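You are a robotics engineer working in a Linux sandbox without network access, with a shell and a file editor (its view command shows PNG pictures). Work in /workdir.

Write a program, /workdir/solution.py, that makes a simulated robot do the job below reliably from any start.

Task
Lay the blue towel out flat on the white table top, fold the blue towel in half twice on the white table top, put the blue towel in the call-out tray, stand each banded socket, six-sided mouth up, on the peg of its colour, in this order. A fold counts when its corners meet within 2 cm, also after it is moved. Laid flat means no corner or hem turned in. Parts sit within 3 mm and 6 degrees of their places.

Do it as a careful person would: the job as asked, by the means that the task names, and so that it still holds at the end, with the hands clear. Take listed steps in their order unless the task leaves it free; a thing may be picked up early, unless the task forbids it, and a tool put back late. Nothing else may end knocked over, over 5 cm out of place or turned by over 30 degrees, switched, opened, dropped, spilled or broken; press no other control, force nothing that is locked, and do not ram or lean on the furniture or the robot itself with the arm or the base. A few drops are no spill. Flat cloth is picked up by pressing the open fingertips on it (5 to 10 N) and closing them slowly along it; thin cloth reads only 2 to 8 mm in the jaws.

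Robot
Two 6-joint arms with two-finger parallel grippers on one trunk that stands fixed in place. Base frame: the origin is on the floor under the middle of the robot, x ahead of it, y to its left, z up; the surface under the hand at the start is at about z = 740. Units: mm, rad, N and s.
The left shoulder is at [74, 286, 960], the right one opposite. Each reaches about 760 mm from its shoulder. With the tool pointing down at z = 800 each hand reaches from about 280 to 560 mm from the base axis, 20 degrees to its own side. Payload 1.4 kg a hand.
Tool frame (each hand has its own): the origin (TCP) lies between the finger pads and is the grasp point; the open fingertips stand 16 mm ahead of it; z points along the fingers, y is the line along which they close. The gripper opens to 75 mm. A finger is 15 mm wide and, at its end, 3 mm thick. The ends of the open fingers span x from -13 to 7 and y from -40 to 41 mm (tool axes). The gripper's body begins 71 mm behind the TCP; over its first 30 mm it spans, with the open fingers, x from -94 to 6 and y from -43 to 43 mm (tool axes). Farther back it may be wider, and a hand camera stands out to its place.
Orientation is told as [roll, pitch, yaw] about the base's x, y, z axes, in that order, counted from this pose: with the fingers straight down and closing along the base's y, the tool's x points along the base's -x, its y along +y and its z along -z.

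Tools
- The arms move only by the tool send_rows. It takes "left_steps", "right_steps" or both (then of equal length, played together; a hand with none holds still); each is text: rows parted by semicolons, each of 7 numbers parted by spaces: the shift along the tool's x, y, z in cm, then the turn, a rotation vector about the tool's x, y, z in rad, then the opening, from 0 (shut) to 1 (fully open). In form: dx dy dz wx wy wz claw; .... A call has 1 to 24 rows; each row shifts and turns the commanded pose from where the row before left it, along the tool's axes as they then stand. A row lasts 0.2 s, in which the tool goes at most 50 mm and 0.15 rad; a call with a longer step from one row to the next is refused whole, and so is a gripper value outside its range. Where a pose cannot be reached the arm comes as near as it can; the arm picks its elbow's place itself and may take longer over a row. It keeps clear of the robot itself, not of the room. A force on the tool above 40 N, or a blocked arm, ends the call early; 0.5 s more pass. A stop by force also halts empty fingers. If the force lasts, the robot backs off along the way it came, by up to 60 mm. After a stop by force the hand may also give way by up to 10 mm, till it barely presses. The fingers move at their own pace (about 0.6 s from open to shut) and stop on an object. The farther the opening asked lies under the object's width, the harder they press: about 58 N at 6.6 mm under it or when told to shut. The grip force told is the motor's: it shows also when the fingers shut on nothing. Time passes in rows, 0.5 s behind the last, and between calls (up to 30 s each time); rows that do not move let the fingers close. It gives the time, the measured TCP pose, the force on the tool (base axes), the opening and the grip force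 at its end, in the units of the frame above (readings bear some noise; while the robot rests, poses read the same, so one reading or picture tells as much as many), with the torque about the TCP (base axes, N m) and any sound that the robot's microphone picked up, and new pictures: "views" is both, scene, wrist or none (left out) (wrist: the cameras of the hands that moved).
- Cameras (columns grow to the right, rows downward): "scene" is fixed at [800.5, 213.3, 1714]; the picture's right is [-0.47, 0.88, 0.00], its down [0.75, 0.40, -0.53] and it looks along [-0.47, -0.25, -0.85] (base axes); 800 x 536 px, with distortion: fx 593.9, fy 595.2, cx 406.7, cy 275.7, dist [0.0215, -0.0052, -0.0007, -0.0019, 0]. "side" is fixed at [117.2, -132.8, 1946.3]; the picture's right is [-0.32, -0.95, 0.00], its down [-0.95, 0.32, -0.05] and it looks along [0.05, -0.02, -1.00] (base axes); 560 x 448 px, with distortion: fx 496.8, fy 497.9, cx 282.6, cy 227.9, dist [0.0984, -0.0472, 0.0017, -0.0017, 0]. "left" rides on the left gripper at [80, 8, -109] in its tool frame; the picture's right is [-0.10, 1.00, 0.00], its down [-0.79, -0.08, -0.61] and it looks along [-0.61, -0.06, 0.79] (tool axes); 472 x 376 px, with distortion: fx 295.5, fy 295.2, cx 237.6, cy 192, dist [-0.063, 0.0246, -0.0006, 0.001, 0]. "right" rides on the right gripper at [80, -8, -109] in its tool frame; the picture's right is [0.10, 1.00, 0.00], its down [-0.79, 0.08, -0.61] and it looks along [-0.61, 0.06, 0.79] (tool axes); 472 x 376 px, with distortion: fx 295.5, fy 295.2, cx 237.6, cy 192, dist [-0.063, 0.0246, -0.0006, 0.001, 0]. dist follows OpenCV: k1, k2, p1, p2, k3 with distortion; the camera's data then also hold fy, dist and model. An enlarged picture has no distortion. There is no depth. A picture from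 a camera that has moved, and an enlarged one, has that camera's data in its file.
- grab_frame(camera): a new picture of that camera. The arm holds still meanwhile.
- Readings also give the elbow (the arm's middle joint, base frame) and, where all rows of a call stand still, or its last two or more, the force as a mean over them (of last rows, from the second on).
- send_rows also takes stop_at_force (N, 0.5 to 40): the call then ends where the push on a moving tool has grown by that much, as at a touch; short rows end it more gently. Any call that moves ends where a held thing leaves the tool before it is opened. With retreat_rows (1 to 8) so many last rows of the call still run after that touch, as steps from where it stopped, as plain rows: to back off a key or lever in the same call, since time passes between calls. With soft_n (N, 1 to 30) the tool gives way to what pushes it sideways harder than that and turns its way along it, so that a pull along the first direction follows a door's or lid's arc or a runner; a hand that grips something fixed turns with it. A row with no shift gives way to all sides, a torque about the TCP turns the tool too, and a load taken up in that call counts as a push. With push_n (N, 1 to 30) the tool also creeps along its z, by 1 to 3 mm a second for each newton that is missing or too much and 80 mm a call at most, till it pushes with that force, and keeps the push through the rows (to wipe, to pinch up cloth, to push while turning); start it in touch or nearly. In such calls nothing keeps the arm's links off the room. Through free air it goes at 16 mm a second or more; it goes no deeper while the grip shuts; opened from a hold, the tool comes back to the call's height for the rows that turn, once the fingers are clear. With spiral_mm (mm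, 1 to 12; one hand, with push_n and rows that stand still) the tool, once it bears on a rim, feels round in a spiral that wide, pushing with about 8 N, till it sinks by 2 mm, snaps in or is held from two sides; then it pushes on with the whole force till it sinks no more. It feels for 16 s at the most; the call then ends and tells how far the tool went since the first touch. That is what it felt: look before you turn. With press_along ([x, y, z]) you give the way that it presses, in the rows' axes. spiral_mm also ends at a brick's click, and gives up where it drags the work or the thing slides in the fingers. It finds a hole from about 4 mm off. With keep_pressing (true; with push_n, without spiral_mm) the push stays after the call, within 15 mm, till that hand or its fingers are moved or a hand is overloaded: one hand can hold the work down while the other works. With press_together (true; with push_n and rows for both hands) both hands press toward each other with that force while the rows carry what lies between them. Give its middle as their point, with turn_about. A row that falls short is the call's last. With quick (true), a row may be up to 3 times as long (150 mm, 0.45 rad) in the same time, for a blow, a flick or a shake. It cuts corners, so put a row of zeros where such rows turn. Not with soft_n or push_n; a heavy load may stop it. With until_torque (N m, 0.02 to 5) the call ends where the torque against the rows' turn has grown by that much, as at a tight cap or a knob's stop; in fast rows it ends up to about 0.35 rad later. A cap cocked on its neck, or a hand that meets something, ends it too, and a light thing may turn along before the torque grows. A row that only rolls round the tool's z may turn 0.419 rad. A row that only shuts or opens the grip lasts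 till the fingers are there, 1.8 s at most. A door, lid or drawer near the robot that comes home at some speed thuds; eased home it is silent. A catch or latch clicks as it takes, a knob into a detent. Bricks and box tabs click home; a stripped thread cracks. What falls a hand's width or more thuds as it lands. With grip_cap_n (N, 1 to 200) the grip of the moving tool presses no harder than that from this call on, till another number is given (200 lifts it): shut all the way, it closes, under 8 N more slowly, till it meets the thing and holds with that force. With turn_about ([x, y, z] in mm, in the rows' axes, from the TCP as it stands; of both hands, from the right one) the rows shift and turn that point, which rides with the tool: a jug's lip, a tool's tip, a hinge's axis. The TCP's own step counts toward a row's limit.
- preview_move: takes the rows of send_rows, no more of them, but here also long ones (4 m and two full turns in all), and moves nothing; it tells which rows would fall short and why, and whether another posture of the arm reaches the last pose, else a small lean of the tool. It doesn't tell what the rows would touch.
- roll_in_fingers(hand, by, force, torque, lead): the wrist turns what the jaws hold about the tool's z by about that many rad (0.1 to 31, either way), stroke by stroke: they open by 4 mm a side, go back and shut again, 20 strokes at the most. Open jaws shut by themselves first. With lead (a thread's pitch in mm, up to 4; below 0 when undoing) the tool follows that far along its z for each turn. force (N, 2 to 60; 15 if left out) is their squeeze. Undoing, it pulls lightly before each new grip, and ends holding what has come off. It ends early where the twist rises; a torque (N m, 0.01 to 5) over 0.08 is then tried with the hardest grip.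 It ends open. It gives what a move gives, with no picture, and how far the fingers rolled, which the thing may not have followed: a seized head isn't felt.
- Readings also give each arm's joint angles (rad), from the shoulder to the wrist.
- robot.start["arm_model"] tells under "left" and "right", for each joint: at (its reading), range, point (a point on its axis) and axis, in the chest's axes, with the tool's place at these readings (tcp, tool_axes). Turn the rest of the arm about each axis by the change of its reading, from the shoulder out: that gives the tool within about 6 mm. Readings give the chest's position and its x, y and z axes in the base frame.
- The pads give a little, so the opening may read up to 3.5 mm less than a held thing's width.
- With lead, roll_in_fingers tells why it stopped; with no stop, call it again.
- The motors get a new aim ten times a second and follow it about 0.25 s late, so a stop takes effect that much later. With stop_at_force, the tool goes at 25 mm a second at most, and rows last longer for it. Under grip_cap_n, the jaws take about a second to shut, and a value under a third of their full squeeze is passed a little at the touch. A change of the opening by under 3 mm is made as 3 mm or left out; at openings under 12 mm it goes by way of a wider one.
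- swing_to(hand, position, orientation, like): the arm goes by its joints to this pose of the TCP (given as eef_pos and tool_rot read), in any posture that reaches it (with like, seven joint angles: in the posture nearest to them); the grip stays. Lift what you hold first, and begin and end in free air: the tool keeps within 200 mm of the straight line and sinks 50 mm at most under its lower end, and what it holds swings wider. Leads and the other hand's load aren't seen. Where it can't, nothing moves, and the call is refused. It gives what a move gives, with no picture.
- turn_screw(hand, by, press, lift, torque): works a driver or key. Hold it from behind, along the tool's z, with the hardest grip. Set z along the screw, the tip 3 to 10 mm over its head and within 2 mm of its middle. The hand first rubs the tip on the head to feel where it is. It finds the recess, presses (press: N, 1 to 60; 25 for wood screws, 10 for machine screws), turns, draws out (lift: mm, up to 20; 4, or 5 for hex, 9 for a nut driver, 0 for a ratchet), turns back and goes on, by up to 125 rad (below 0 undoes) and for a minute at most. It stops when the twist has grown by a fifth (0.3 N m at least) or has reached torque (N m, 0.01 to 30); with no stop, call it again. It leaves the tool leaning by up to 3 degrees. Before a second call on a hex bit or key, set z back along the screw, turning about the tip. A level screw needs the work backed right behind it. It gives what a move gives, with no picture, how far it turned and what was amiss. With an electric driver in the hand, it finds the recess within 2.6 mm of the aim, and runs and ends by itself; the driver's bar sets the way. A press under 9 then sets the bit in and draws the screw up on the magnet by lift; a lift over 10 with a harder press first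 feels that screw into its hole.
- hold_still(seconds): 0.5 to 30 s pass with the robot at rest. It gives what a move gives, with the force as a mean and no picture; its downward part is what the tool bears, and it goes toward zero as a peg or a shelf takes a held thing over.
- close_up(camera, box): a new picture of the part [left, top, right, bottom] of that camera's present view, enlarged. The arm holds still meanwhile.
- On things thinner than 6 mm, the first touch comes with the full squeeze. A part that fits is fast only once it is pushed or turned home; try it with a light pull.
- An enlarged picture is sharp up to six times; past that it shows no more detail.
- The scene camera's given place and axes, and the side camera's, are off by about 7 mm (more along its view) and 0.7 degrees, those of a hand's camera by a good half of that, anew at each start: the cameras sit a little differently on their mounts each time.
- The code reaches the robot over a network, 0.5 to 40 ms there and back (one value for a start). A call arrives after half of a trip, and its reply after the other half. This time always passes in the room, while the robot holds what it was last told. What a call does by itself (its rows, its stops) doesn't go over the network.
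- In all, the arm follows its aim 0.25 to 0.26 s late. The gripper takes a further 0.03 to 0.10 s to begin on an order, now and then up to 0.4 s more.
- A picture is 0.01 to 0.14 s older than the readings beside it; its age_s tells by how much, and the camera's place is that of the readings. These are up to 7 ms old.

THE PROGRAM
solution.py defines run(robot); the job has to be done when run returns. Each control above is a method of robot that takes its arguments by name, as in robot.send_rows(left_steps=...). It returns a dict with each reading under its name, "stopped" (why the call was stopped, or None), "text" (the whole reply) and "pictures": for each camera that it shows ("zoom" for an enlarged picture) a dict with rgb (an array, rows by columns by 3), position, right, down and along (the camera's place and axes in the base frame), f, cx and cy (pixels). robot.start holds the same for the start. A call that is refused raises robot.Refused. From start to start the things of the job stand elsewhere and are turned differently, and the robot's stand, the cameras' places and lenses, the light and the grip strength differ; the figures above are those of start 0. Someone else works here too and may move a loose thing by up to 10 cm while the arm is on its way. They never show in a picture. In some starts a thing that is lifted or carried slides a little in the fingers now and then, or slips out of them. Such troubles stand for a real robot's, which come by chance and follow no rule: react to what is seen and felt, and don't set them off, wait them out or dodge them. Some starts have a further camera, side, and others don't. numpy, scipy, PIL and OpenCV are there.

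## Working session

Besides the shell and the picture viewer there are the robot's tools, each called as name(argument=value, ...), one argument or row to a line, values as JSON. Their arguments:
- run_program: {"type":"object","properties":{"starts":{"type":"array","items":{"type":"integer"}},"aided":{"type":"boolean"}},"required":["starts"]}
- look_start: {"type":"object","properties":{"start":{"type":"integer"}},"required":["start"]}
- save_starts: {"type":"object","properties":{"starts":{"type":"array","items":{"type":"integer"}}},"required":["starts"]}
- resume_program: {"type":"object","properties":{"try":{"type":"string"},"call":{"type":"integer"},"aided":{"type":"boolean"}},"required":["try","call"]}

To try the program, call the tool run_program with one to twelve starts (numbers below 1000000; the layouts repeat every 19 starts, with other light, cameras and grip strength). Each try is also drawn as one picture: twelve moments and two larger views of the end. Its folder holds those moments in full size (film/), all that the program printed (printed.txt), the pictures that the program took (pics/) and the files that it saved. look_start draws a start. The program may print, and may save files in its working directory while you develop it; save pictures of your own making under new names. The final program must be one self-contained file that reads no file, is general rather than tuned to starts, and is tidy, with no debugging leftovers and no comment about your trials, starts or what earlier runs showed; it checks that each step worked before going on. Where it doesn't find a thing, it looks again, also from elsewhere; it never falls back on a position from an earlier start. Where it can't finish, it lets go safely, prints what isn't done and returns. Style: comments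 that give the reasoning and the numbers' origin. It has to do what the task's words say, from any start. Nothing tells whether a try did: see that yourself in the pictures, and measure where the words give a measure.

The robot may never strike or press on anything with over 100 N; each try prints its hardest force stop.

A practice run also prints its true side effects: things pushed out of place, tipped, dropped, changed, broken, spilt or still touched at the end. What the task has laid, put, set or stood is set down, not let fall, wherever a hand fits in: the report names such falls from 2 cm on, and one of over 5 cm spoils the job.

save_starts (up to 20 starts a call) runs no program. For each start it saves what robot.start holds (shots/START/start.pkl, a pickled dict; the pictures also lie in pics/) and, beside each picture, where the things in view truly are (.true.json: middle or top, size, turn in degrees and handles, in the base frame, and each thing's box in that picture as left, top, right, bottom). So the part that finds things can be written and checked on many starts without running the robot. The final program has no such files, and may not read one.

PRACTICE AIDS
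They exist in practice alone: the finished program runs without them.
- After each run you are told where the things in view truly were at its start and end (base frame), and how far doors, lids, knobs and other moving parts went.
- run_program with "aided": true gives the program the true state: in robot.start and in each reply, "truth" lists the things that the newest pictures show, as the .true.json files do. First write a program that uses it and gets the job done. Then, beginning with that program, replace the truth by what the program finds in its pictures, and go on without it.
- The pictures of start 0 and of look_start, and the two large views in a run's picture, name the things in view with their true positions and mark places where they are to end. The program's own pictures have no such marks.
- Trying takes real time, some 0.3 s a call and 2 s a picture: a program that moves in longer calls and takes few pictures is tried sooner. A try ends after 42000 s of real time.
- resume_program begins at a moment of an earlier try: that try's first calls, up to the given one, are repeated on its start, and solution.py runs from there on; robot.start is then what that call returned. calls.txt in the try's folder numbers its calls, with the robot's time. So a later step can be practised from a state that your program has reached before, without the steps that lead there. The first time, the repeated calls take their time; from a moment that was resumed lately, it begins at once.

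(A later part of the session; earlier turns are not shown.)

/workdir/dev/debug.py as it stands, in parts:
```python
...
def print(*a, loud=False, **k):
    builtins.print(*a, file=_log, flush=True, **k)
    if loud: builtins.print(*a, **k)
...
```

```bash
cd /workdir && cat src/62_lay.py src/64_fold.py
```

```text
# ----------------------------------------------------------------------------------------------
# Laying the towel out flat
# ----------------------------------------------------------------------------------------------

BITE = 18.0      # how far over its tip a hanging corner is taken
TIP_Z = 1030.0   # just over the shoulders, where level fingers reach freely
HANG_Z = 1500.0  # from here the longest hang ends at TIP_Z
GRIP_INSET = 19.0  # from a side hem to the middle of the pinch
DROP = TOWEL_SHORT - HELD  # how far the towel hangs under a pinched long hem


class Laying(Cloth):
    """Hangs the towel from a long hem and draws it onto the table, till it lies flat.

    What hung lowest comes to lie cleanly. So the towel is first drawn outward, which leaves
    clean corners on the near side, and then by those toward the robot.
    """

    def __init__(self, shop):
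        super().__init__(shop)
        self.known_corner = None
        self.random = np.random.default_rng(0)  # varies the choice of corner, so that a failure is not repeated

    def lay_out(self):
        """Returns the flat towel's outline."""
        lane, tries, last = self.lane, 0, None
        while not self.shop.out_of_time():
            outlines = self.survey()
            outline = outlines[0]
            near_good, far_good = self.good_hems(outline)
            if near_good and far_good:
                return outline
            ends = [outline.extreme(-lane.out + way * lane.side) for way in (-1, 1)]
            if last == 'inward' and far_good and outline.area > 0.86 * TOWEL_AREA:
                self.smooth_near_hem(outline, ends)
                last = 'wiped'
                continue
            open_enough = outline.area > 0.55 * TOWEL_AREA and dist(*ends) > 0.72 * TOWEL_LONG
            grips = [self.plan_pinch(outline, hand, end, heading(ends[1] - ends[0])) for hand, end in zip(HANDS, ends)] \
                if open_enough and tries < 3 else [None]
            if all(grips):
                corners = self.likely_corners(outlines)
                sharp = all(any(dist(c.point, end) < 12 and c.trust > 0.2 for c in corners) for end in ends)
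                print('near hem', fmt(ends), '%.0f' % dist(*ends), last, sharp)
                span = self.pinch_corners({hand: (end, *grip[1:]) for hand, end, grip in zip(HANDS, ends, grips)}) \
                    and self.hang(DROP + 70, taut=abs(dist(*ends) - TOWEL_LONG) < 8)
                whole_hem = span and abs(span + 2 * GRIP_INSET - TOWEL_LONG) < 25
                tries += 0.5 if whole_hem else 1
                last = 'inward' if whole_hem and (last == 'outward' or last == 'wiped' and sharp and far_good) else 'outward'
            else:
                tries, last = 0, 'outward'
                span = self.take_any_corner(outlines) and self.take_lowest_corner() and self.take_long_hem()
            print('LAY', last, span)
            if not (span and (self.lay_inward(span) if last == 'inward' else self.lay_outward(span))):
                last = None
                self.put_down()
        raise GiveUp('the towel would not lie flat')

    def good_hems(self, outline):
        """Whether the near part and the far hem lie flat. A hem turned in makes a side short,
        a corner turned in leaves it blunt."""
        box = outline.rectangle(self.lane.side)
        short_by = np.array([TOWEL_LONG, TOWEL_SHORT] * 2) - dist(box, np.roll(box, -1, 0))
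        blunt = dist(box[:, None], outline.rim).min(1)
        print('flat? short by %s area %.3f blunt %s' % (fmt(short_by), outline.area / TOWEL_AREA, fmt(blunt)))
        return (outline.area > 0.975 * TOWEL_AREA and np.abs(short_by).max() < 9 and blunt[:2].max() < 8,
                abs(short_by[2]) < 11 and blunt[2:].max() < 8)

    def smooth_near_hem(self, outline, ends):
        """Wipes out what the pinches have left of their ridges. Near the chest, the fingers tilt to stay clear of it."""
        rig, lane, poses = self.rig, self.lane, {}
        room = min(self.shop.edge.depth(ends).min() - 10, 35)
        for hand, end in zip(HANDS, ends):
            spot = outline.pinch_spot(end, aim(heading(lane.side)), 0, INSET, self.shop.free_for_fingers)
            if spot is None:
                return
            axes = [trailing(aim(heading(lane.side), lean), lane.out, tilt) for lean in np.arange(0, 0.85, 0.1) for tilt in (0, 0.2, 0.4)]
            R = next((R for R in axes if all(rig.room(hand, spot - step * lane.out, R) > 0.06 for step in (0, room))), None)
            poses[hand] = None if R is None else self.aim_at_corner(hand, end, spot, R, 0, INSET - 2)
            if poses[hand] is None:
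                return
        if self.touch_down(poses, 0.0, WIPE_FORCE):
            self.wipe([(max(room, 0) / 8, 2.5, 0)] * 8)

    def likely_corners(self, outlines):
        """The first outline's corners. One that lies on the table is in the same place in all views."""
        corners = outlines[0].corners()
        for other in outlines[1:]:
            seconds = other.corners()
            for corner in corners:
                same = [c.trust for c in seconds if dist(c.point, corner.point) < 12]
                corner.trust = (corner.trust + max(same, default=0.0)) / 2
        return corners

    def take_any_corner(self, outlines):
        """The right hand pinches what looks most like a corner; the nearer it is, the longer the towel hangs.

        What it cannot reach, the left hand takes, so as to put it down in the lane.
        """
        outline, corners = outlines[0], self.likely_corners(outlines)
        for hand in ('right', 'left'):
            choices = []
            for corner in corners:
                grip = self.plan_pinch(outline, hand, corner.point, heading(corner.point - outline.middle) + np.pi / 2)
                if grip:
                    known = self.known_corner is not None and dist(corner.point, self.known_corner) < 45
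                    worth = corner.trust + known + dist(corner.point, outline.middle) / 300 - grip[0] / 200 + self.random.uniform(0, 0.2)
                    choices.append((worth, corner.point, *grip[1:]))
            if choices:
                self.known_corner = None
                return self.pinch_corners({hand: max(choices, key=lambda choice: choice[0])[1:]}) and hand == 'right'
        return False

    def hanging_place(self):
        """A spot over the lane that is far enough from both shoulders for level fingers."""
        spots = np.array([self.lane.place(out, side) for out in range(100, 300, 20) for side in range(0, 400, 20)])
        cost = (np.abs(dist(spots, SHOULDER['left']) - 590) + 2 * np.maximum(320 - dist(spots, SHOULDER['right']), 0)
                + 2 * np.maximum(dist(spots, SHOULDER['right']) - 400, 0) + np.maximum(150 - self.shop.gap(spots), 0))
        return spots[cost.argmin()]

    def take_lowest_corner(self):
        """Wherever the towel hangs from, its lowest point is a corner. The left hand takes that in the air."""
        rig, place = self.rig, self.hanging_place()
        yaw = heading(place - SHOULDER['right'])
        clear = 200 if self.lane.gap(rig.tip('right')) < 30 else LONGEST_HANG
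        if not self.carry({'right': [rig.within_reach('right', at_height(rig.tip('right'), TABLE_Z + clear), rig.axes('right')),
                                     (at_height(place, max(1200, TABLE_Z + clear)), aim(yaw, 1.1)), (at_height(place, HANG_Z), aim(yaw, 1.95))]}, speed=200):
            return False
        yaw = heading(place - SHOULDER['left'])
        lowest = at_height(place, TIP_Z)
        for _ in range(4):
            rig.jaws['left'] = FULL_OPENING
            held, views = rig.tip('right'), []
            for turn, back in ((0, 220), (-0.6, 190), (0.5, 190), (0, 90)):
                R = aim(yaw + turn, 1.5 if back > 100 else 1.6 + max(lowest[2] - 1020, 0) / 550)
                rig.move({'left': rig.way_to('left', lowest - back * R[:, 2], R)}, speed=240, rest=2)
                views.append(rig.look('left'))
                if turn >= 0:
                    lowest = lowest_point(views, held, lambda view, points: rig.clear_of_fingers('left', view, points))
                if lowest is None or not self.holds('right'):
                    return False
                if lowest[2] > TIP_Z + 90 and held[2] > HANG_Z - 30:  # a short hang is lowered to the left hand
                    self.carry({'right': [(held - min(lowest[2] - TIP_Z, 200) * UP, rig.axes('right'))]}, speed=150)
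                    lowest = at_height(place, TIP_Z)
                    break
            else:
                print('lowest', fmt(lowest)); true_corners()
                rig.go('left', lowest + BITE * UP + 26 * R[:, 2], R, speed=100, rest=1)
                rig.set_jaws('left', [50, 25, 0, 0, 0])
                if self.holds('left'):
                    return True
                rig.jaws['left'] = FULL_OPENING
                rig.shift('left', -130 * R[:, 2])
        return False

    def take_long_hem(self):
        """The left hand keeps its corner while the right one moves to the other end of its long hem.

        Held by a diagonal, the towel lies down as two triangles. The long hem must be the upper
        one's, since what lies on a hem stays draped over it when it is lifted; laying the towel
        outward instead puts the other triangle on top. Returns the hands' span.
        """
        rig, lane = self.rig, self.lane
        span = self.hang(DROP + 100)
        # Under a diagonal the side corners hang 170 to 250 mm deep.
        if not (span and self.carry(self.hem_poses(span, [(lane.depth, 290), (lane.depth, 255), (lane.depth - 150, 170), (60, 30), (40, 20)]), speed=130)):
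            return None
        self.middle = lane.place(TOWEL_SHORT / 2, span / 2)
        outline, corner = self.free_hem_end(0.8)
        if corner is None and span > 400:
            if not (self.carry(self.hem_poses(span, [(60, 200), (15, 290)]), speed=170)
                    and self.carry(self.hem_poses(span, [(15, 255), (170, 165), (300, 30), (320, 20)],
                                                  [(15, 255), (110, 190), (150, 110), (150, 100)]), speed=130)):
                return None
            self.let_go(['right'])
            rig.park(['right'])
            outline, corner = self.free_hem_end(0.5)
        else:
            self.let_go(['right'])
        grip = corner is not None and self.plan_pinch(outline, 'right', corner, heading(corner - rig.tip('left')))
        if grip and self.pinch_corners({'right': (corner, *grip[1:])}):
            return self.hang(DROP + 130)
        # The kept corner is a true one. Hung from that next time, the towel comes down by a diagonal.
        if self.carry({'left': rig.carry_poses('left', [lane.place(70, 0, 2 * SET_DOWN)], heading(lane.side))}, speed=100):
            self.known_corner = rig.tip('left')
            self.let_go(['left'])
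        return None

    def free_hem_end(self, evidence):
        """An outline and the corner in it from which a long hem runs uncovered to the left hand, or None."""
        held, other = self.rig.tip('left'), self.rig.tip('right')
        outlines = self.survey(park=False)
        choices = [(outline.hem_evidence(corner.point, held), corner.trust, outline, corner.point)
                   for outline in outlines for corner in outline.corners()
                   if 0.75 < np.linalg.norm(corner.point - held) / TOWEL_LONG < 1.03 and dist(corner.point, other) > 150]
        print('hem ends', ' '.join('%s %.2f %.2f' % (fmt(c[3]), c[0], c[1]) for c in choices))
        choices = [choice for choice in choices if choice[0] > evidence]
        return max(choices, key=lambda choice: choice[0] + choice[1] / 2)[2:] if choices else (None, None)

    def hang(self, up, taut=False):
        """Lifts the towel between the hands and pulls it taut. Returns their span, or None if it slipped."""
        rig = self.rig
        span = np.linalg.norm(rig.tip('right') - rig.tip('left')) - (0 if taut else 10)
        ends = self.hem_poses(span, [(150, up)])
        rise = max(TABLE_Z + 190 - min(rig.tip(hand)[2] for hand in HANDS), 0)
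        if not self.carry({hand: [rig.within_reach(hand, rig.tip(hand) + rise * UP, rig.axes(hand))] + ends[hand] for hand in HANDS}, speed=170):
            return None
        if not all(rig.reached(hand, ends[hand][0][0]) for hand in HANDS) and not self.carry(ends):
            return None
        span = span if taut else self.stretch()
        print('span', span); rig.look('scene'); true_corners()
        return span

    def stretch(self):
        """The right hand creeps away till the cloth is taut. The push is told beyond the joints'
        friction, which would set off a stop by force at once."""
        rig, span = self.rig, 0.0
        while all(map(self.holds, HANDS)):
            line = rig.tip('right') - rig.tip('left')
            if np.linalg.norm(line) < span + 12 or np.linalg.norm(line) > TOWEL_DIAGONAL:
                return np.linalg.norm(line) - 12  # this much the pull has stretched it
            span = np.linalg.norm(line)
            rig.set_jaws('right', [0] * 12, push_n=4.0, press_along=(rig.axes('right').T @ unit(line)).tolist())
        return None

    def lay_outward(self, span):
        """The lower hem meets the table on a gentle slope, which turns it backward wherever it hangs
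        between 170 and 260 mm deep. How the held hem lands does not matter."""
        last = min(self.lane.depth - 40, 290)
        if not self.carry(self.hem_poses(span, [(10, 310), (10, 265), (145, 170), (last, 75), (last - 70, 20)]), speed=130):
            return False
        self.let_go(HANDS)
        self.middle = self.lane.place(TOWEL_SHORT / 2, span / 2)
        return True

    def lay_inward(self, span):
        """Draws the towel toward the robot. The hem hangs over the pinch's ridge like a flap; sinking
        a little backward at the end turns it forward, under the leading fingertips."""
        first = self.lane.depth
        last = max(first - 290, 70)
        touch = first - last - 190  # the rest of the way lays the hanging length down
        way = [(first, DROP + 40), (first, DROP + 18), (first - touch, DROP - 30), (last + 40, 62), (last, 50)]
        if not (self.carry(self.hem_poses(span, way), speed=130)
                and self.carry(self.hem_poses(span, [(last + 15, SET_DOWN)]), speed=SLOW)):
            return False
        # The fingertips press on the cloth and open, the trailing ones at rest; then they wipe the ridge flat.
        opening = PINCH_OPENING + 8
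        self.rig.set_jaws(HANDS, [0] * 8, **self.pressing(HANDS, WIPE_FORCE + 0.5))
        self.wipe([(opening / 16, 0, opening * k / 8) for k in range(1, 9)] + [(5, 1.5, opening)] * 8)
        self.middle = self.lane.place(TOWEL_SHORT / 2, span / 2)
        return True


# ----------------------------------------------------------------------------------------------
# Folding the towel and putting it in the tray
# ----------------------------------------------------------------------------------------------

TURNS = (np.pi / 2, -np.pi / 2)  # between the way that the jaws close and the hand's yaw


class Towel(Laying):
    """A fold is made by pinching the towel along its middle and lifting it: the ridge becomes the crease,
    and the halves hang corner to corner. Then it is drawn onto the table by the crease."""

    def __init__(self, shop):
        super().__init__(shop)
        self.tray_ways = self.ways_into_tray()
        self.table_way = self.way_onto_table() if self.tray_ways else (None, None)
        if self.table_way[0] is None:
            raise GiveUp('no hand reaches from the towel to the tray')

    def fold_lengthwise(self, outline):
        rig, lane = self.rig, self.lane
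        box = outline.rectangle(lane.side)
        ends = np.array([box[0] + box[3], box[1] + box[2]]) / 2
        along, inset = unit(ends[1] - ends[0]), 22.0
        spots = ends + np.outer([inset, -inset], along)
        span, drop = dist(*spots), (TOWEL_SHORT - PINCH_OPENING) / 2
        # Each hand keeps one lean all the way, so as not to wring the crease; that limits the way's length.
        for first in range(250, 160, -10):
            way = [(first, drop + 35), (first, drop + 16), (first - min(first - 140, 80), drop - 18), (60, 22), (40, SET_DOWN)]
            points = {hand: [lane.place(out, inset + side, up) for out, up in way] for hand, side in zip(HANDS, (0, span))}
            leans = {hand: rig.least_lean(hand, points[hand] + [spot, spot + 90 * UP], heading(lane.side)) for hand, spot in zip(HANDS, spots)}
            if None not in leans.values():
                break
        else:
            return False
        print('fold1', first, leans)
        if not self.pinch_at(outline, {hand: (spot, aim(heading(along), leans[hand])) for hand, spot in zip(HANDS, spots)}, 100):
            return False
        snap(self, 'pinched')
        if not self.carry({hand: [(at_height(rig.tip(hand), CLOTH_Z + drop + 40), rig.axes(hand))] for hand in HANDS}, speed=100):
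            return False
        snap(self, 'lifted')
        if not self.carry({hand: [(point, aim(heading(lane.side), leans[hand])) for point in points[hand]] for hand in HANDS}, speed=100):
            return False
        snap(self, 'laid')
        self.let_go(HANDS, -lane.out)
        self.middle = lane.place(100, TOWEL_LONG / 2)
        return True

    def way_down(self, hand, end, forward, turn, way, leans, most):
        """Strain and poses of a hand that draws the packet forward onto its bed, or None.

        `way` lists the distance before the end, the height and how far the fingers should trail;
        they trail more, up to `most`, where the arm needs that for its reach.
        """
        choices = []
        for lean in leans:
            R, poses, strain = aim(heading(forward) + turn, lean), [], 3 * abs(lean)
            for back, up, least in way[::-1]:
                tip = end - back * forward + up * UP
                trail = next((t for t in np.arange(least, most, 0.1) if self.rig.room(hand, tip, trailing(R, forward, t)) > 0.05), None)
                if trail is None:
                    break
                poses.insert(0, (tip, trailing(R, forward, trail)))
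                strain += trail - least
            else:
                choices.append((strain, poses))
        return min(choices, key=lambda choice: choice[0], default=None)

    def ways_into_tray(self):
        """(strain, poses, hand, turn, forward) of all ways along the bay, the easiest first.

        The packet hangs 180 mm deep from its spine, which comes to lie 40 mm beyond the fingers.
        """
        rail, ways = self.shop.rail, []
        for hand in HANDS:
            for forward in (rail.R[:, 1], -rail.R[:, 1]):
                for turn in TURNS:
                    for run in (225, 205, 185):
                        way = self.way_down(hand, rail.place(BAY_CENTRE) + 105 * forward, forward, turn,
                                            [(run, 200, 0.2), (run - 110, 152, 0.3), (40, 45, 0.5), (0, 16, 0.5)], (0, 0.15, -0.15, 0.3, -0.3), 1.35)
                        if way:
                            ways.append((way[0] + (225 - run) / 50, way[1], hand, turn, forward))
        return sorted(ways, key=lambda way: way[0])

    def way_into_tray(self, spine, facing):
        """The easiest way for a packet whose spine lies there, and the lean of the hand that pinches it."""
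        choices, leans = [], {}
        for way in self.tray_ways:
            hand, turn = way[2:4]
            if (hand, turn) not in leans:
                leans[hand, turn] = self.rig.least_lean(hand, [spine, spine + 120 * UP], heading(facing) + turn)
            if leans[hand, turn] is not None:
                choices.append((way[0] + 5 * abs(leans[hand, turn]), way[1:], leans[hand, turn]))
        return min(choices, key=lambda choice: choice[0], default=None)

    def way_onto_table(self):
        """Poses and direction in which the right hand lays the twice folded towel down, for the hand that takes it on.

        Hems stick where they touch the table. So the lowest one, 215 mm under the fingers, meets it on a
        gentle slope, and the packet is drawn on its tail as far as there is room, which combs the layers.
        """
        lane, shop, best = self.lane, self.shop, (np.inf, None, None)
        for end in (lane.place(out, side) for out in range(70, 240, 40) for side in range(30, 440, 40)):
            for forward in map(toward, np.radians(range(0, 360, 15))):
                for turn in TURNS:
                    aside = toward(heading(forward) + turn)  # the packet spans 115 mm against this and 70 along it
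                    for run in (430, 360, 300):
                        swept = np.array([end - back * forward + step * aside for back in np.linspace(-45, run + 30, 8) for step in (-115, -20, 70)])
                        if (430 - run) / 100 >= best[0] or shop.gap(swept).min() < 15 or not shop.is_open_table(swept).all():
                            continue
                        way = self.way_down('right', end, forward, turn, [(run, 240, 0.2), (run - 155, 170, 0.2), (120, 150, 0.2),
                                                                          (40, 45, 0.5), (0, 16, 0.5)], [0], 0.75)
                        if way:
                            strain = way[0] + (430 - run) / 100
                            onward = strain + self.tray_ways[0][0] < best[0] and self.way_into_tray(end + 20 * forward - 40 * aside, forward)
                            if onward and strain + onward[0] < best[0]:
                                best = strain + onward[0], way[1], forward
                            break
        print('way onto table', best[0], best[1] and fmt([p[0] for p in best[1]]), best[1] and fmt([np.arccos(-p[1][2, 2]) for p in best[1]], 2))
        return best[1:]

    def fold_across(self, outline):
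        """The right hand makes the second fold."""
        rig = self.rig
        box = outline.rectangle(self.lane.side)
        out = np.cross(UP, unit(box[1] + box[2] - box[0] - box[3]))
        spot = box.mean(0) + Q.get('a2', 40) * out  # the first crease is stiff, and carries the ridge across from the open side
        lean = rig.least_lean('right', [spot, spot + 180 * UP], heading(out))
        if lean is None or not self.pinch_at(outline, {'right': (spot, aim(heading(out), lean))}, 180, Q.get('o2', 56.0), Q.get('f2', 15.0)):
            return False
        snap(self, 'pinched')
        return self.draw_down('right', *self.table_way, 270)

    def draw_down(self, hand, poses, forward, clear):
        """Lifts what the hand holds to `clear` mm over the table, leads it through the poses and lets go."""
        rig = self.rig
        if not self.carry({hand: [rig.within_reach(hand, at_height(rig.tip(hand), TABLE_Z + clear), rig.axes(hand))]}, speed=100):
            return False
        snap(self, 'lifted')
        over = rig.within_reach(hand, at_height(poses[0][0], TABLE_Z + clear), poses[0][1], 0.03)
        if not self.carry({hand: [over, poses[0]]}, speed=120, rest=4):
            return False
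        snap(self, 'over')
        if not (self.carry({hand: poses[1:-1]}, speed=150) and self.carry({hand: poses[-1:]}, speed=100)):
            return False
        fingers = poses[-1][1][:, 2]
        rig.jaws[hand] = 26.0
        rig.shift(hand, 11 * np.cross(np.cross(fingers, forward), fingers) / np.linalg.norm(np.cross(fingers, forward)), speed=SLOW, rest=2)  # keeps the lower finger off the bed
        rig.shift(hand, -45 * fingers, speed=SLOW)
        self.middle = poses[-1][0] - 70 * forward
        return True

    def is_folded(self, outline, sides, along):
        box = outline.rectangle(along)
        over = dist(box, np.roll(box, -1, 0)) - np.tile(sides, 2)
        blunt = dist(box[:, None], outline.rim).min(1)
        print('folded? over', fmt(over), 'blunt', fmt(blunt), 'area %.3f' % (outline.area / np.prod(sides)))
        return True

    def put_in_tray(self, outline):
        """Takes the packet by its spine and draws it into the bay.

        Friction alone would not bring up four layers. So one finger rests on them, while the other
        sweeps the spine toward it from the bare table, tilted down by the packet's thickness.
        """
        box = outline.rectangle(self.table_way[1])
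        facing = unit(box[1] + box[2] - box[0] - box[3])
        opening, deep = 70.0, 50.0
        spot = (box[1] + box[2]) / 2 - facing * (deep - opening / 2)
        choice = self.way_into_tray(spot, facing)
        if choice is None:
            return False
        _, (poses, hand, turn, forward), lean = choice
        print('into tray', hand, turn, lean, fmt([p[0] for p in poses]), fmt([np.arccos(-p[1][2, 2]) for p in poses], 2))
        if not self.pinch_at(outline, {hand: (spot, trailing(aim(heading(facing) + turn, lean), facing, 0.1))}, 120, opening, 8.0, -facing, 8.0):
            return False
        snap(self, 'pinched')
        return self.draw_down(hand, poses, forward, 250)
```

```bash
cd /workdir && cat dev/debug.py dev/p24.py dev/t11.py dev/q.py dev/lg.sh dev/snaps.sh dev/m.py
```

```text
# ---- dev only ----
import time, pickle
np.set_printoptions(suppress=True, linewidth=200)
def fmt(a, n=0):
    a = np.round(np.asarray(a, float), n)
    return str((a.astype(int) if n == 0 else a).tolist()).replace(' ', '')
import builtins
_log = open('log.txt', 'w') if __name__ != 'offline' else None
def print(*a, loud=False, **k):
    builtins.print(*a, file=_log, flush=True, **k)
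    if loud: builtins.print(*a, **k)
class Dbg:
    cal = None
    truth = {}; n = 0; verbose = True; views = []; t0 = time.time(); rig = None
_call = Rig.call
def _dcall(self, control, **a):
    t = time.time(); r = _call(self, control, **a); Dbg.n += 1; Dbg.rig = self
    for th in r.get('truth') or []:
        Dbg.truth[th['name'] + ('_bay' if th['name'] == 'call-out tray' and 'top' in th else '')] = th
    if control == 'send_rows' and (Dbg.verbose or r['stopped']):
        hs = [h for h in HANDS if h + '_steps' in a]
        print('  #%d t%.0f' % (Dbg.n, r['clock']), 'r%d' % (a[hs[0] + '_steps'].count(';') + 1), ' | '.join('%s %s F%s o%.1f g%.0f' % (h[0], fmt(self.tip(h)), fmt(r[h + '_force']), r[h + '_opening'], r[h + '_gripper_force']) for h in hs), (r['stopped'] or '')[:110])
    return r
Rig.call = _dcall
def _keep(f):
    def g(self, name, *a):
        v = f(self, name, *a)
        Dbg.views.append(dict(n=Dbg.n, name=name, p=v.p, R=v.R, pic={k: x for k, x in v.picture.items() if k != 'rgb'}, poses={h: self.pose(h) for h in HANDS}, truth=dict(Dbg.truth), corners=true_corners(False) if Dbg.cal and Dbg.cal.rail and 'call-out tray_bay' in Dbg.truth else None, opening={h: self.opening(h) for h in HANDS}))
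        v.n = Dbg.n; cv2.imwrite('v%03d_%s.png' % (Dbg.n, name), v.rgb[..., ::-1])
        pickle.dump(Dbg.views, open('views.pkl', 'wb'))
        return v
    return g
Rig.look = _keep(Rig.look); Rig.look_at = _keep(Rig.look_at)
def true_corners(show=True):
    t = Dbg.truth.get('blue towel')
    if t is None: return None
    c = mine(t['own_corners'])
    if show: print('     towel', fmt(c), t['lies_open'], 'top', t['top_z'], 'apart', fmt(sorted(np.linalg.norm(c[i] - c[j]) for i in range(4) for j in range(i)), 0)[1:-1].split(',')[1::4])
    return c
def mine(p):
    T = Dbg.truth['call-out tray_bay']; Q = rot([0, 0, np.radians(T['yaw'] + 90)])
    return Dbg.cal.rail.place((np.asarray(p, float) - T['top']) @ Q + BAY_CENTRE)
_ci = Calibration.__init__
def _dci(self, rig):
    _ci(self, rig); Dbg.cal = self
    for th in rig.robot.start.get('truth') or []:
        Dbg.truth[th['name'] + ('_bay' if th['name'] == 'call-out tray' and 'top' in th else '')] = th
Calibration.__init__ = _dci
def save_state(rig, cal, **more):
    pickle.dump(dict(arms={h: (a.error, a.mount) for h, a in rig.arms.items()}, fixed={n: (v.picture, v.p, v.R) for n, v in rig.fixed.items()},
        lenses={n: v.picture for n, v in rig.lenses.items()}, rail=(*cal.rail.origin[:2], cal.rail.yaw), truth=Dbg.truth, **more), open('state.pkl', 'wb'))
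def load_state(robot, path, n=0):
    s = pickle.load(open(path, 'rb'))
    rig = Rig.__new__(Rig); rig.robot = robot; rig.reply = robot.start; rig.arms = {}
    for h in HANDS:
        a = Arm.__new__(Arm); a.hand = h; a.error, a.mount = s['arms'][h]; rig.arms[h] = a
    rig.fixed = {n: View(*v) for n, v in s['fixed'].items()}; rig.lenses = {n: View(p) for n, p in s['lenses'].items()}
    if robot.start is not None and 'left_opening' in robot.start:
        rig.jaws = {h: 0.0 if robot.start[h + '_gripper_force'] > 3 else robot.start[h + '_opening'] for h in HANDS}
    Dbg.truth.update(s.get('truth', {})); cal = Calibration(rig); cal.rail = Rail(*s['rail']); Dbg.n = n; Dbg.rig = rig
    pickle.dump(s, open('state.pkl', 'wb'))
    return rig, cal, s
def restore(robot):
    """Claims the first queued experiment whose moment matches the clock."""
    import glob, os
    for f in sorted(glob.glob('/workdir/tmp/queue/*.pkl')):
        q = pickle.load(open(f, 'rb'))
        t = float(open('/workdir/runs/%s/calls.txt' % q['run']).read().split('\n')[q['call'] - 1].split()[1])
        if abs(t - robot.start['clock']) < 0.11:
            try: os.rename(f, f + '.done')
            except OSError: continue
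            break
    else: raise SystemExit('nothing queued')
    rig, cal, s = load_state(robot, '/workdir/runs/%s/state.pkl' % q['run'], q['call'])
    shop = Shop.__new__(Shop); shop.rig, shop.rail = rig, cal.rail; rig.ground = shop.ground
    shop.edge = TableEdge.__new__(TableEdge); vars(shop.edge).update(s['edge'])
    shop.lane = Lane.__new__(Lane); vars(shop.lane).update(s['lane']); shop.sockets = s['sockets']
    print('EXP', q, loud=True); Q.update(q)
    return rig, shop, q
def true_sockets(): return {k.split()[0]: mine(t['centre']) for k, t in Dbg.truth.items() if 'socket' in k}
_sv = Cloth.survey
def _dsv(self, **k):
    o = _sv(self, **k); print('survey at', Dbg.n, len(o)); true_corners(); return o
Cloth.survey = _dsv
Q = {}
def snap(t, what):
    rig = t.rig; c = np.mean([rig.tip(h) for h in HANDS if t.holds(h)] or [t.middle], 0)
    rig.look_at('scene', [at_height(c, z) + (x, y, 0) for x in (-200, 200) for y in (-260, 260) for z in (740, 850)]); print('SNAP', what, Dbg.n, end=''); true_corners()
def metrics(what, t):
    c = true_corners(False); D = np.linalg.norm(c[:, None] - c, axis=-1)
    print('RES %-6s' % what, 't%.0f #%d' % (t.rig.reply['clock'], Dbg.n), 'open', Dbg.truth['blue towel']['lies_open'], 'd01 %.0f d23 %.0f d03 %.0f d12 %.0f d02 %.0f d13 %.0f' % (D[0, 1], D[2, 3], D[0, 3], D[1, 2], D[0, 2], D[1, 3]), loud=True)
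    return D
def towel_round(t, o=None, k=0):
    if k <= 0: o = t.lay_out(); metrics('flat', t)
    if k <= 1:
        if not t.fold_lengthwise(o): return print('RES fold1 failed', loud=True)
        o = t.survey()[0]; t.is_folded(o, (TOWEL_LONG, TOWEL_SHORT / 2), t.lane.side); D = metrics('fold1', t)
        if np.sort(D.ravel())[7] > 30: return
    if k <= 2:
        if not t.fold_across(o): return print('RES fold2 failed', loud=True)
        o = t.survey()[0]; t.is_folded(o, (TOWEL_LONG / 2, TOWEL_SHORT / 2), t.table_way[1]); D = metrics('fold2', t)
        if D.max() > 50: return
    if not t.put_in_tray(o): return print('RES tray failed', loud=True)
    o = t.survey()[0]; t.is_folded(o, (TOWEL_LONG / 2, TOWEL_SHORT / 2), t.shop.rail.R[:, 1]); metrics('tray', t)
def limit(t, seconds):
    survey = t.survey
    def limited(**k):
        o = survey(**k)
        if k.get('park', True) and t.rig.reply['clock'] > seconds and sys._getframe(1).f_code.co_name == 'lay_out' and not t.lies_flat(o[0]): raise GiveUp('time')
        return o
    t.survey = limited
import sys
def run(robot):
    if robot.start['clock'] > 1:
        rig, shop, q = restore(robot); t = Towel(shop); t.middle = true_corners(False).mean(0) if 'middle' not in q else np.array(q['middle'])
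        limit(t, rig.reply['clock'] + q.get('limit', 300))
        try: towel_round(t, t.survey()[0] if q.get('stage', 1) else None, q.get('stage', 1))
        except GiveUp as e: print(e, loud=True)
        return
    rig = Rig(robot); cal = Calibration(rig); Dbg.verbose = False
    cal.run(); shop = Shop(rig, cal); shop.sockets = true_sockets()
    shop.lane = Lane(shop.rail, shop.edge, shop.sockets.values())
    save_state(rig, cal, edge=vars(shop.edge), lane=vars(shop.lane), sockets=shop.sockets); print('calibrated at', Dbg.n)
    print('lane', fmt(shop.lane.origin), fmt(shop.lane.out, 2))
    Dbg.verbose = True
    t = Towel(shop); limit(t, 520)
    try:
        while True: towel_round(t); t.put_down()
    except GiveUp as e: print(e, loud=True)
from t10 import *
import core; core.Q={}; core.fmt=fmt
def shop_of(run):
    rig,s=rig_of(run); shop=Shop.__new__(Shop); shop.rig,shop.rail=rig,Rail(*s['rail']); rig.ground=shop.ground
    shop.edge=TableEdge.__new__(TableEdge); vars(shop.edge).update(s['edge']); shop.lane=Lane.__new__(Lane); vars(shop.lane).update(s['lane']); shop.sockets=s['sockets']
    return rig,shop
if __name__=='__main__':
  for k in (0,2,3,5,11,17):
    rig,shop=shop_of('017_start%d'%k); t=Towel(shop); rail=shop.rail
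    c,end,f,R=min(t.packet_places(0),key=lambda c:c[0]); print(k,'lane',fmt(shop.lane.origin),'cost %.0f'%c,fmt(end),fmt(f,2),'yaw %.1f'%yaw_of(R))
    bay,onward=rail.place(BAY_CENTRE),-rail.R[:,1]; hand=min(HANDS,key=lambda hand: dist(SHOULDER[hand],bay)+120*(hand=='left'))
    spot=end+15*f
    for turn in (np.pi/2,-np.pi/2):
        lean=rig.least_lean(hand,[spot,spot+120*UP],heading(f)+turn)
        if lean is None: print('   ',hand,'none'); continue
        R=aim(heading(onward)+turn,lean); drop,run=170,200; e=bay+90*onward
        way = [(-run, drop + 70, 0), (-run, drop + 20, 0), (75 - run, drop - 24, 0.3), (-40, 45, 0.9), (0, 16, 1)]
        want=[e+s*onward+u*UP for s,u,_ in way]
        poses=[rig.within_reach(hand,w,trailing(R,onward,p[2]*0.5),0.03) for w,p in zip(want,way)]
        print('   ',hand,'turn %.1f lean %.2f'%(turn,lean),'miss',fmt([p[0]-w for p,w in zip(poses,want)]),fmt([np.arccos(-p[1][2,2]) for p in poses],2),fmt([rig.room(hand,*p) for p in poses],2))
"""q.py RUN CALL "k=v,..." ... : queue experiments"""
import sys, pickle, time
for i, a in enumerate(sys.argv[3:] or ['']):
    pickle.dump(dict(run=sys.argv[1], call=int(sys.argv[2]), **eval('dict(%s)' % a)), open('/workdir/tmp/queue/%.3f_%d.pkl' % (time.time(), i), 'wb'))
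#!/bin/bash
grep -vE '^  #' /workdir/runs/$1/log.txt | cut -c1-${2:-110}; grep -E '^  #.*(stopped|ended)' /workdir/runs/$1/log.txt | cut -c1-190
#!/bin/bash
# snaps.sh cols width run... : montage of SNAP pictures and the last scene picture
c=$1; w=$2; shift 2; f=""
for r in "$@"; do d=/workdir/runs/$r; l=$(grep SNAP $d/log.txt | awk -v d=$d '{printf "%s/v%03d_scene.png ", d, $3}'); last=$(ls $d/v*_scene.png | sort -V | tail -1); f="$f $l"; [[ "$l" == *"$last"* ]] || f="$f $last"; done
python3 /workdir/dev/m.py /workdir/tmp/a.png $c $w $f
#!/usr/bin/env python3
"""montage: m.py out cols width files..."""
import sys, os
from PIL import Image, ImageDraw
out, cols, w = sys.argv[1], int(sys.argv[2]), int(sys.argv[3])
ims = [(f, Image.open(f).convert('RGB')) for f in sys.argv[4:]]
ims = [(f, i.resize((w, int(i.height * w / i.width)), Image.LANCZOS)) for f, i in ims]
rows = [ims[k:k + cols] for k in range(0, len(ims), cols)]
H = [max(i.height for _, i in r) for r in rows]
W = Image.new('RGB', (w * cols, sum(H))); d = ImageDraw.Draw(W); y = 0
for r, h in zip(rows, H):
    for k, (f, i) in enumerate(r):
        W.paste(i, (k * w, y)); t = os.path.basename(f)[:-4]
        d.rectangle([k * w, y, k * w + 6 * len(t) + 4, y + 11], fill=(0, 0, 0)); d.text((k * w + 2, y), t, fill=(255, 255, 0))
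    y += h
W.save(out)
```

```bash
cd /workdir && cat dev/off.py dev/t10.py | head -60; python3 - <<'E'
import json
d=json.load(open('shots/0/pics/000_scene.true.json'))
print(type(d), d.keys() if isinstance(d,dict) else len(d))
for t in (d['things'] if isinstance(d,dict) and 'things' in d else d):
    print(json.dumps(t)[:330])
E
ls shots/0/pics runs/051_start17 | head -30; cat runs/051_start17/report* 2>/dev/null | head -40
```

```text
import sys, pickle, glob, json
sys.path.insert(0, '/workdir/dev')
from core import *
np.set_printoptions(suppress=True, linewidth=200, precision=1)
def fmt(a, n=0):
    a = np.round(np.asarray(a, float), n)
    return str((a.astype(int) if n == 0 else a).tolist()).replace(' ', '')
def views(run):
    out = {}
    for d in pickle.load(open('/workdir/runs/%s/views.pkl' % run, 'rb')):
        pic = dict(d['pic']); im = cv2.imread('/workdir/runs/%s/v%03d_%s.png' % (run, d['n'], d['name']))
        if im is None: continue
        pic['rgb'] = im[..., ::-1].copy()
        v = View(pic, d['p'], d['R']); v.d = d; v.name = d['name']; v.n = d['n']; out[d['n']] = v
    return out
def start(n): return pickle.load(open('/workdir/shots/%d/start.pkl' % n, 'rb'))
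def save(name, rgb): cv2.imwrite('/workdir/tmp/' + name, np.clip(np.nan_to_num(rgb), 0, 255).astype(np.uint8)[..., ::-1])
from off import *
def rig_of(run):
    s = pickle.load(open('/workdir/runs/%s/state.pkl' % run, 'rb'))
    rig = Rig.__new__(Rig); rig.arms = {}
    for h in HANDS:
        a = Arm.__new__(Arm); a.hand = h; a.error, a.mount = s['arms'][h]; rig.arms[h] = a
    rig.ground = lambda p: TABLE_Z
    return rig, s
if __name__ == '__main__':
  for run in ['017_start%d' % k for k in (0, 2, 4, 14, 11)]:
    rig, s = rig_of(run)
    for n, v in views(run).items():
        if v.name == 'right' and n > 40:
            P = v.d['poses']; L, R = (rig.body(h, *P[h]) for h in HANDS)
            D = np.linalg.norm(L[:, None] - R, axis=-1); i, j = np.unravel_index(D.argmin(), D.shape)
            if D.min() < 200: print(run, n, 'L', fmt(P['left'][0]), 'yaw %.1f lean %.1f' % (yaw_of(P['left'][1]), np.arccos(-P['left'][1][2, 2])), 'R', fmt(P['right'][0]), 'yaw %.1f lean %.1f' % (yaw_of(P['right'][1]), np.arccos(-P['right'][1][2, 2])), 'gap %.0f' % D.min(), i, j)
<class 'dict'> dict_keys(['time_s', 'things'])
{"name": "blue towel", "centre": [450.0, -269.0, 765.0], "corners": [[350.0, -311.0, 748.0], [417.0, -411.0, 742.0], [523.0, -203.0, 760.0], [493.0, -145.0, 741.0]], "top_z": 815.0, "own_corners": [[493.0, -145.0, 741.0], [457.0, -258.0, 741.0], [417.0, -411.0, 742.0], [390.0, -253.0, 741.0]], "lies_open": 0.21, "box": [212, 237
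{"name": "white table top", "top": [500.0, -470.0, 740.0], "size": [1520.0, 670.0], "yaw": 90.0}
{"name": "call-out tray", "top": [479.0, 80.0, 744.0], "size": [316.0, 190.0], "yaw": -90.0}
{"name": "red banded socket", "centre": [203.0, -159.0, 755.0], "size": [17.0, 17.0, 30.0], "yaw": -57.0, "tilt": 0, "foot_top_z": [740.0, 770.0], "box": [373, 221, 383, 236]}
{"name": "blue banded socket", "centre": [264.0, 17.0, 755.0], "size": [17.0, 17.0, 30.0], "yaw": 99.0, "tilt": 0, "foot_top_z": [740.0, 770.0], "box": [439, 279, 450, 295]}
{"name": "green banded socket", "centre": [253.0, -31.0, 755.0], "size": [17.0, 17.0, 30.0], "yaw": -4.0, "tilt": 0, "foot_top_z": [740.0, 770.0], "box": [420, 264, 429, 281]}
{"name": "yellow banded socket", "centre": [247.0, -96.0, 755.0], "size": [18.0, 18.0, 30.0], "yaw": -84.0, "tilt": 0, "foot_top_z": [740.0, 770.0], "box": [391, 249, 400, 266]}
{"name": "purple banded socket", "centre": [213.0, 262.0, 755.0], "size": [19.0, 19.0, 30.0], "yaw": 42.0, "tilt": 0, "foot_top_z": [740.0, 770.0], "box": [571, 311, 586, 328]}
{"name": "orange banded socket", "centre": [261.0, 158.0, 755.0], "size": [21.0, 21.0, 30.0], "yaw": -83.0, "tilt": 0, "foot_top_z": [740.0, 770.0], "box": [508, 308, 522, 325]}
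{"name": "white banded socket", "centre": [242.0, 60.0, 755.0], "size": [23.0, 23.0, 30.0], "yaw": -63.0, "tilt": 0, "foot_top_z": [740.0, 770.0], "box": [464, 277, 478, 296]}
{"name": "black banded socket", "centre": [262.0, 109.0, 755.0], "size": [24.0, 24.0, 30.0], "yaw": 71.0, "tilt": 0, "foot_top_z": [740.0, 770.0], "box": [483, 296, 497, 316]}
{"name": "pink banded socket", "centre": [190.0, 132.0, 755.0], "size": [27.0, 27.0, 30.0], "yaw": -86.0, "tilt": 0, "foot_top_z": [740.0, 770.0], "box": [508, 271, 524, 291]}
{"name": "call-out tray", "centre": [445.0, 80.0, 754.0], "size": [330.0, 270.0, 28.0], "yaw": -90.0, "tilt": 0, "foot_top_z": [740.0, 768.0], "box": [310, 285, 550, 502]}
{"name": "guide plate", "centre": [276.0, 425.0, 748.0], "size": [66.0, 43.0, 16.0], "yaw": -90.0, "tilt": 0, "foot_top_z": [740.0, 756.0], "box": [633, 374, 676, 408]}
runs/051_start17:
calls.txt
film
film.png
log.txt
pics
printed.txt
solution.py
state.pkl
v002_scene.png
v003_scene.png
v004_side.png
v006_left.png
v008_left.png
v010_left.png
v012_left.png
v014_left.png
v017_right.png
v019_right.png
v021_right.png
v023_right.png
v025_right.png
v027_right.png
v029_right.png
v032_scene.png
v033_side.png
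v036_right.png
v047_left.png
v049_left.png
v051_left.png
```

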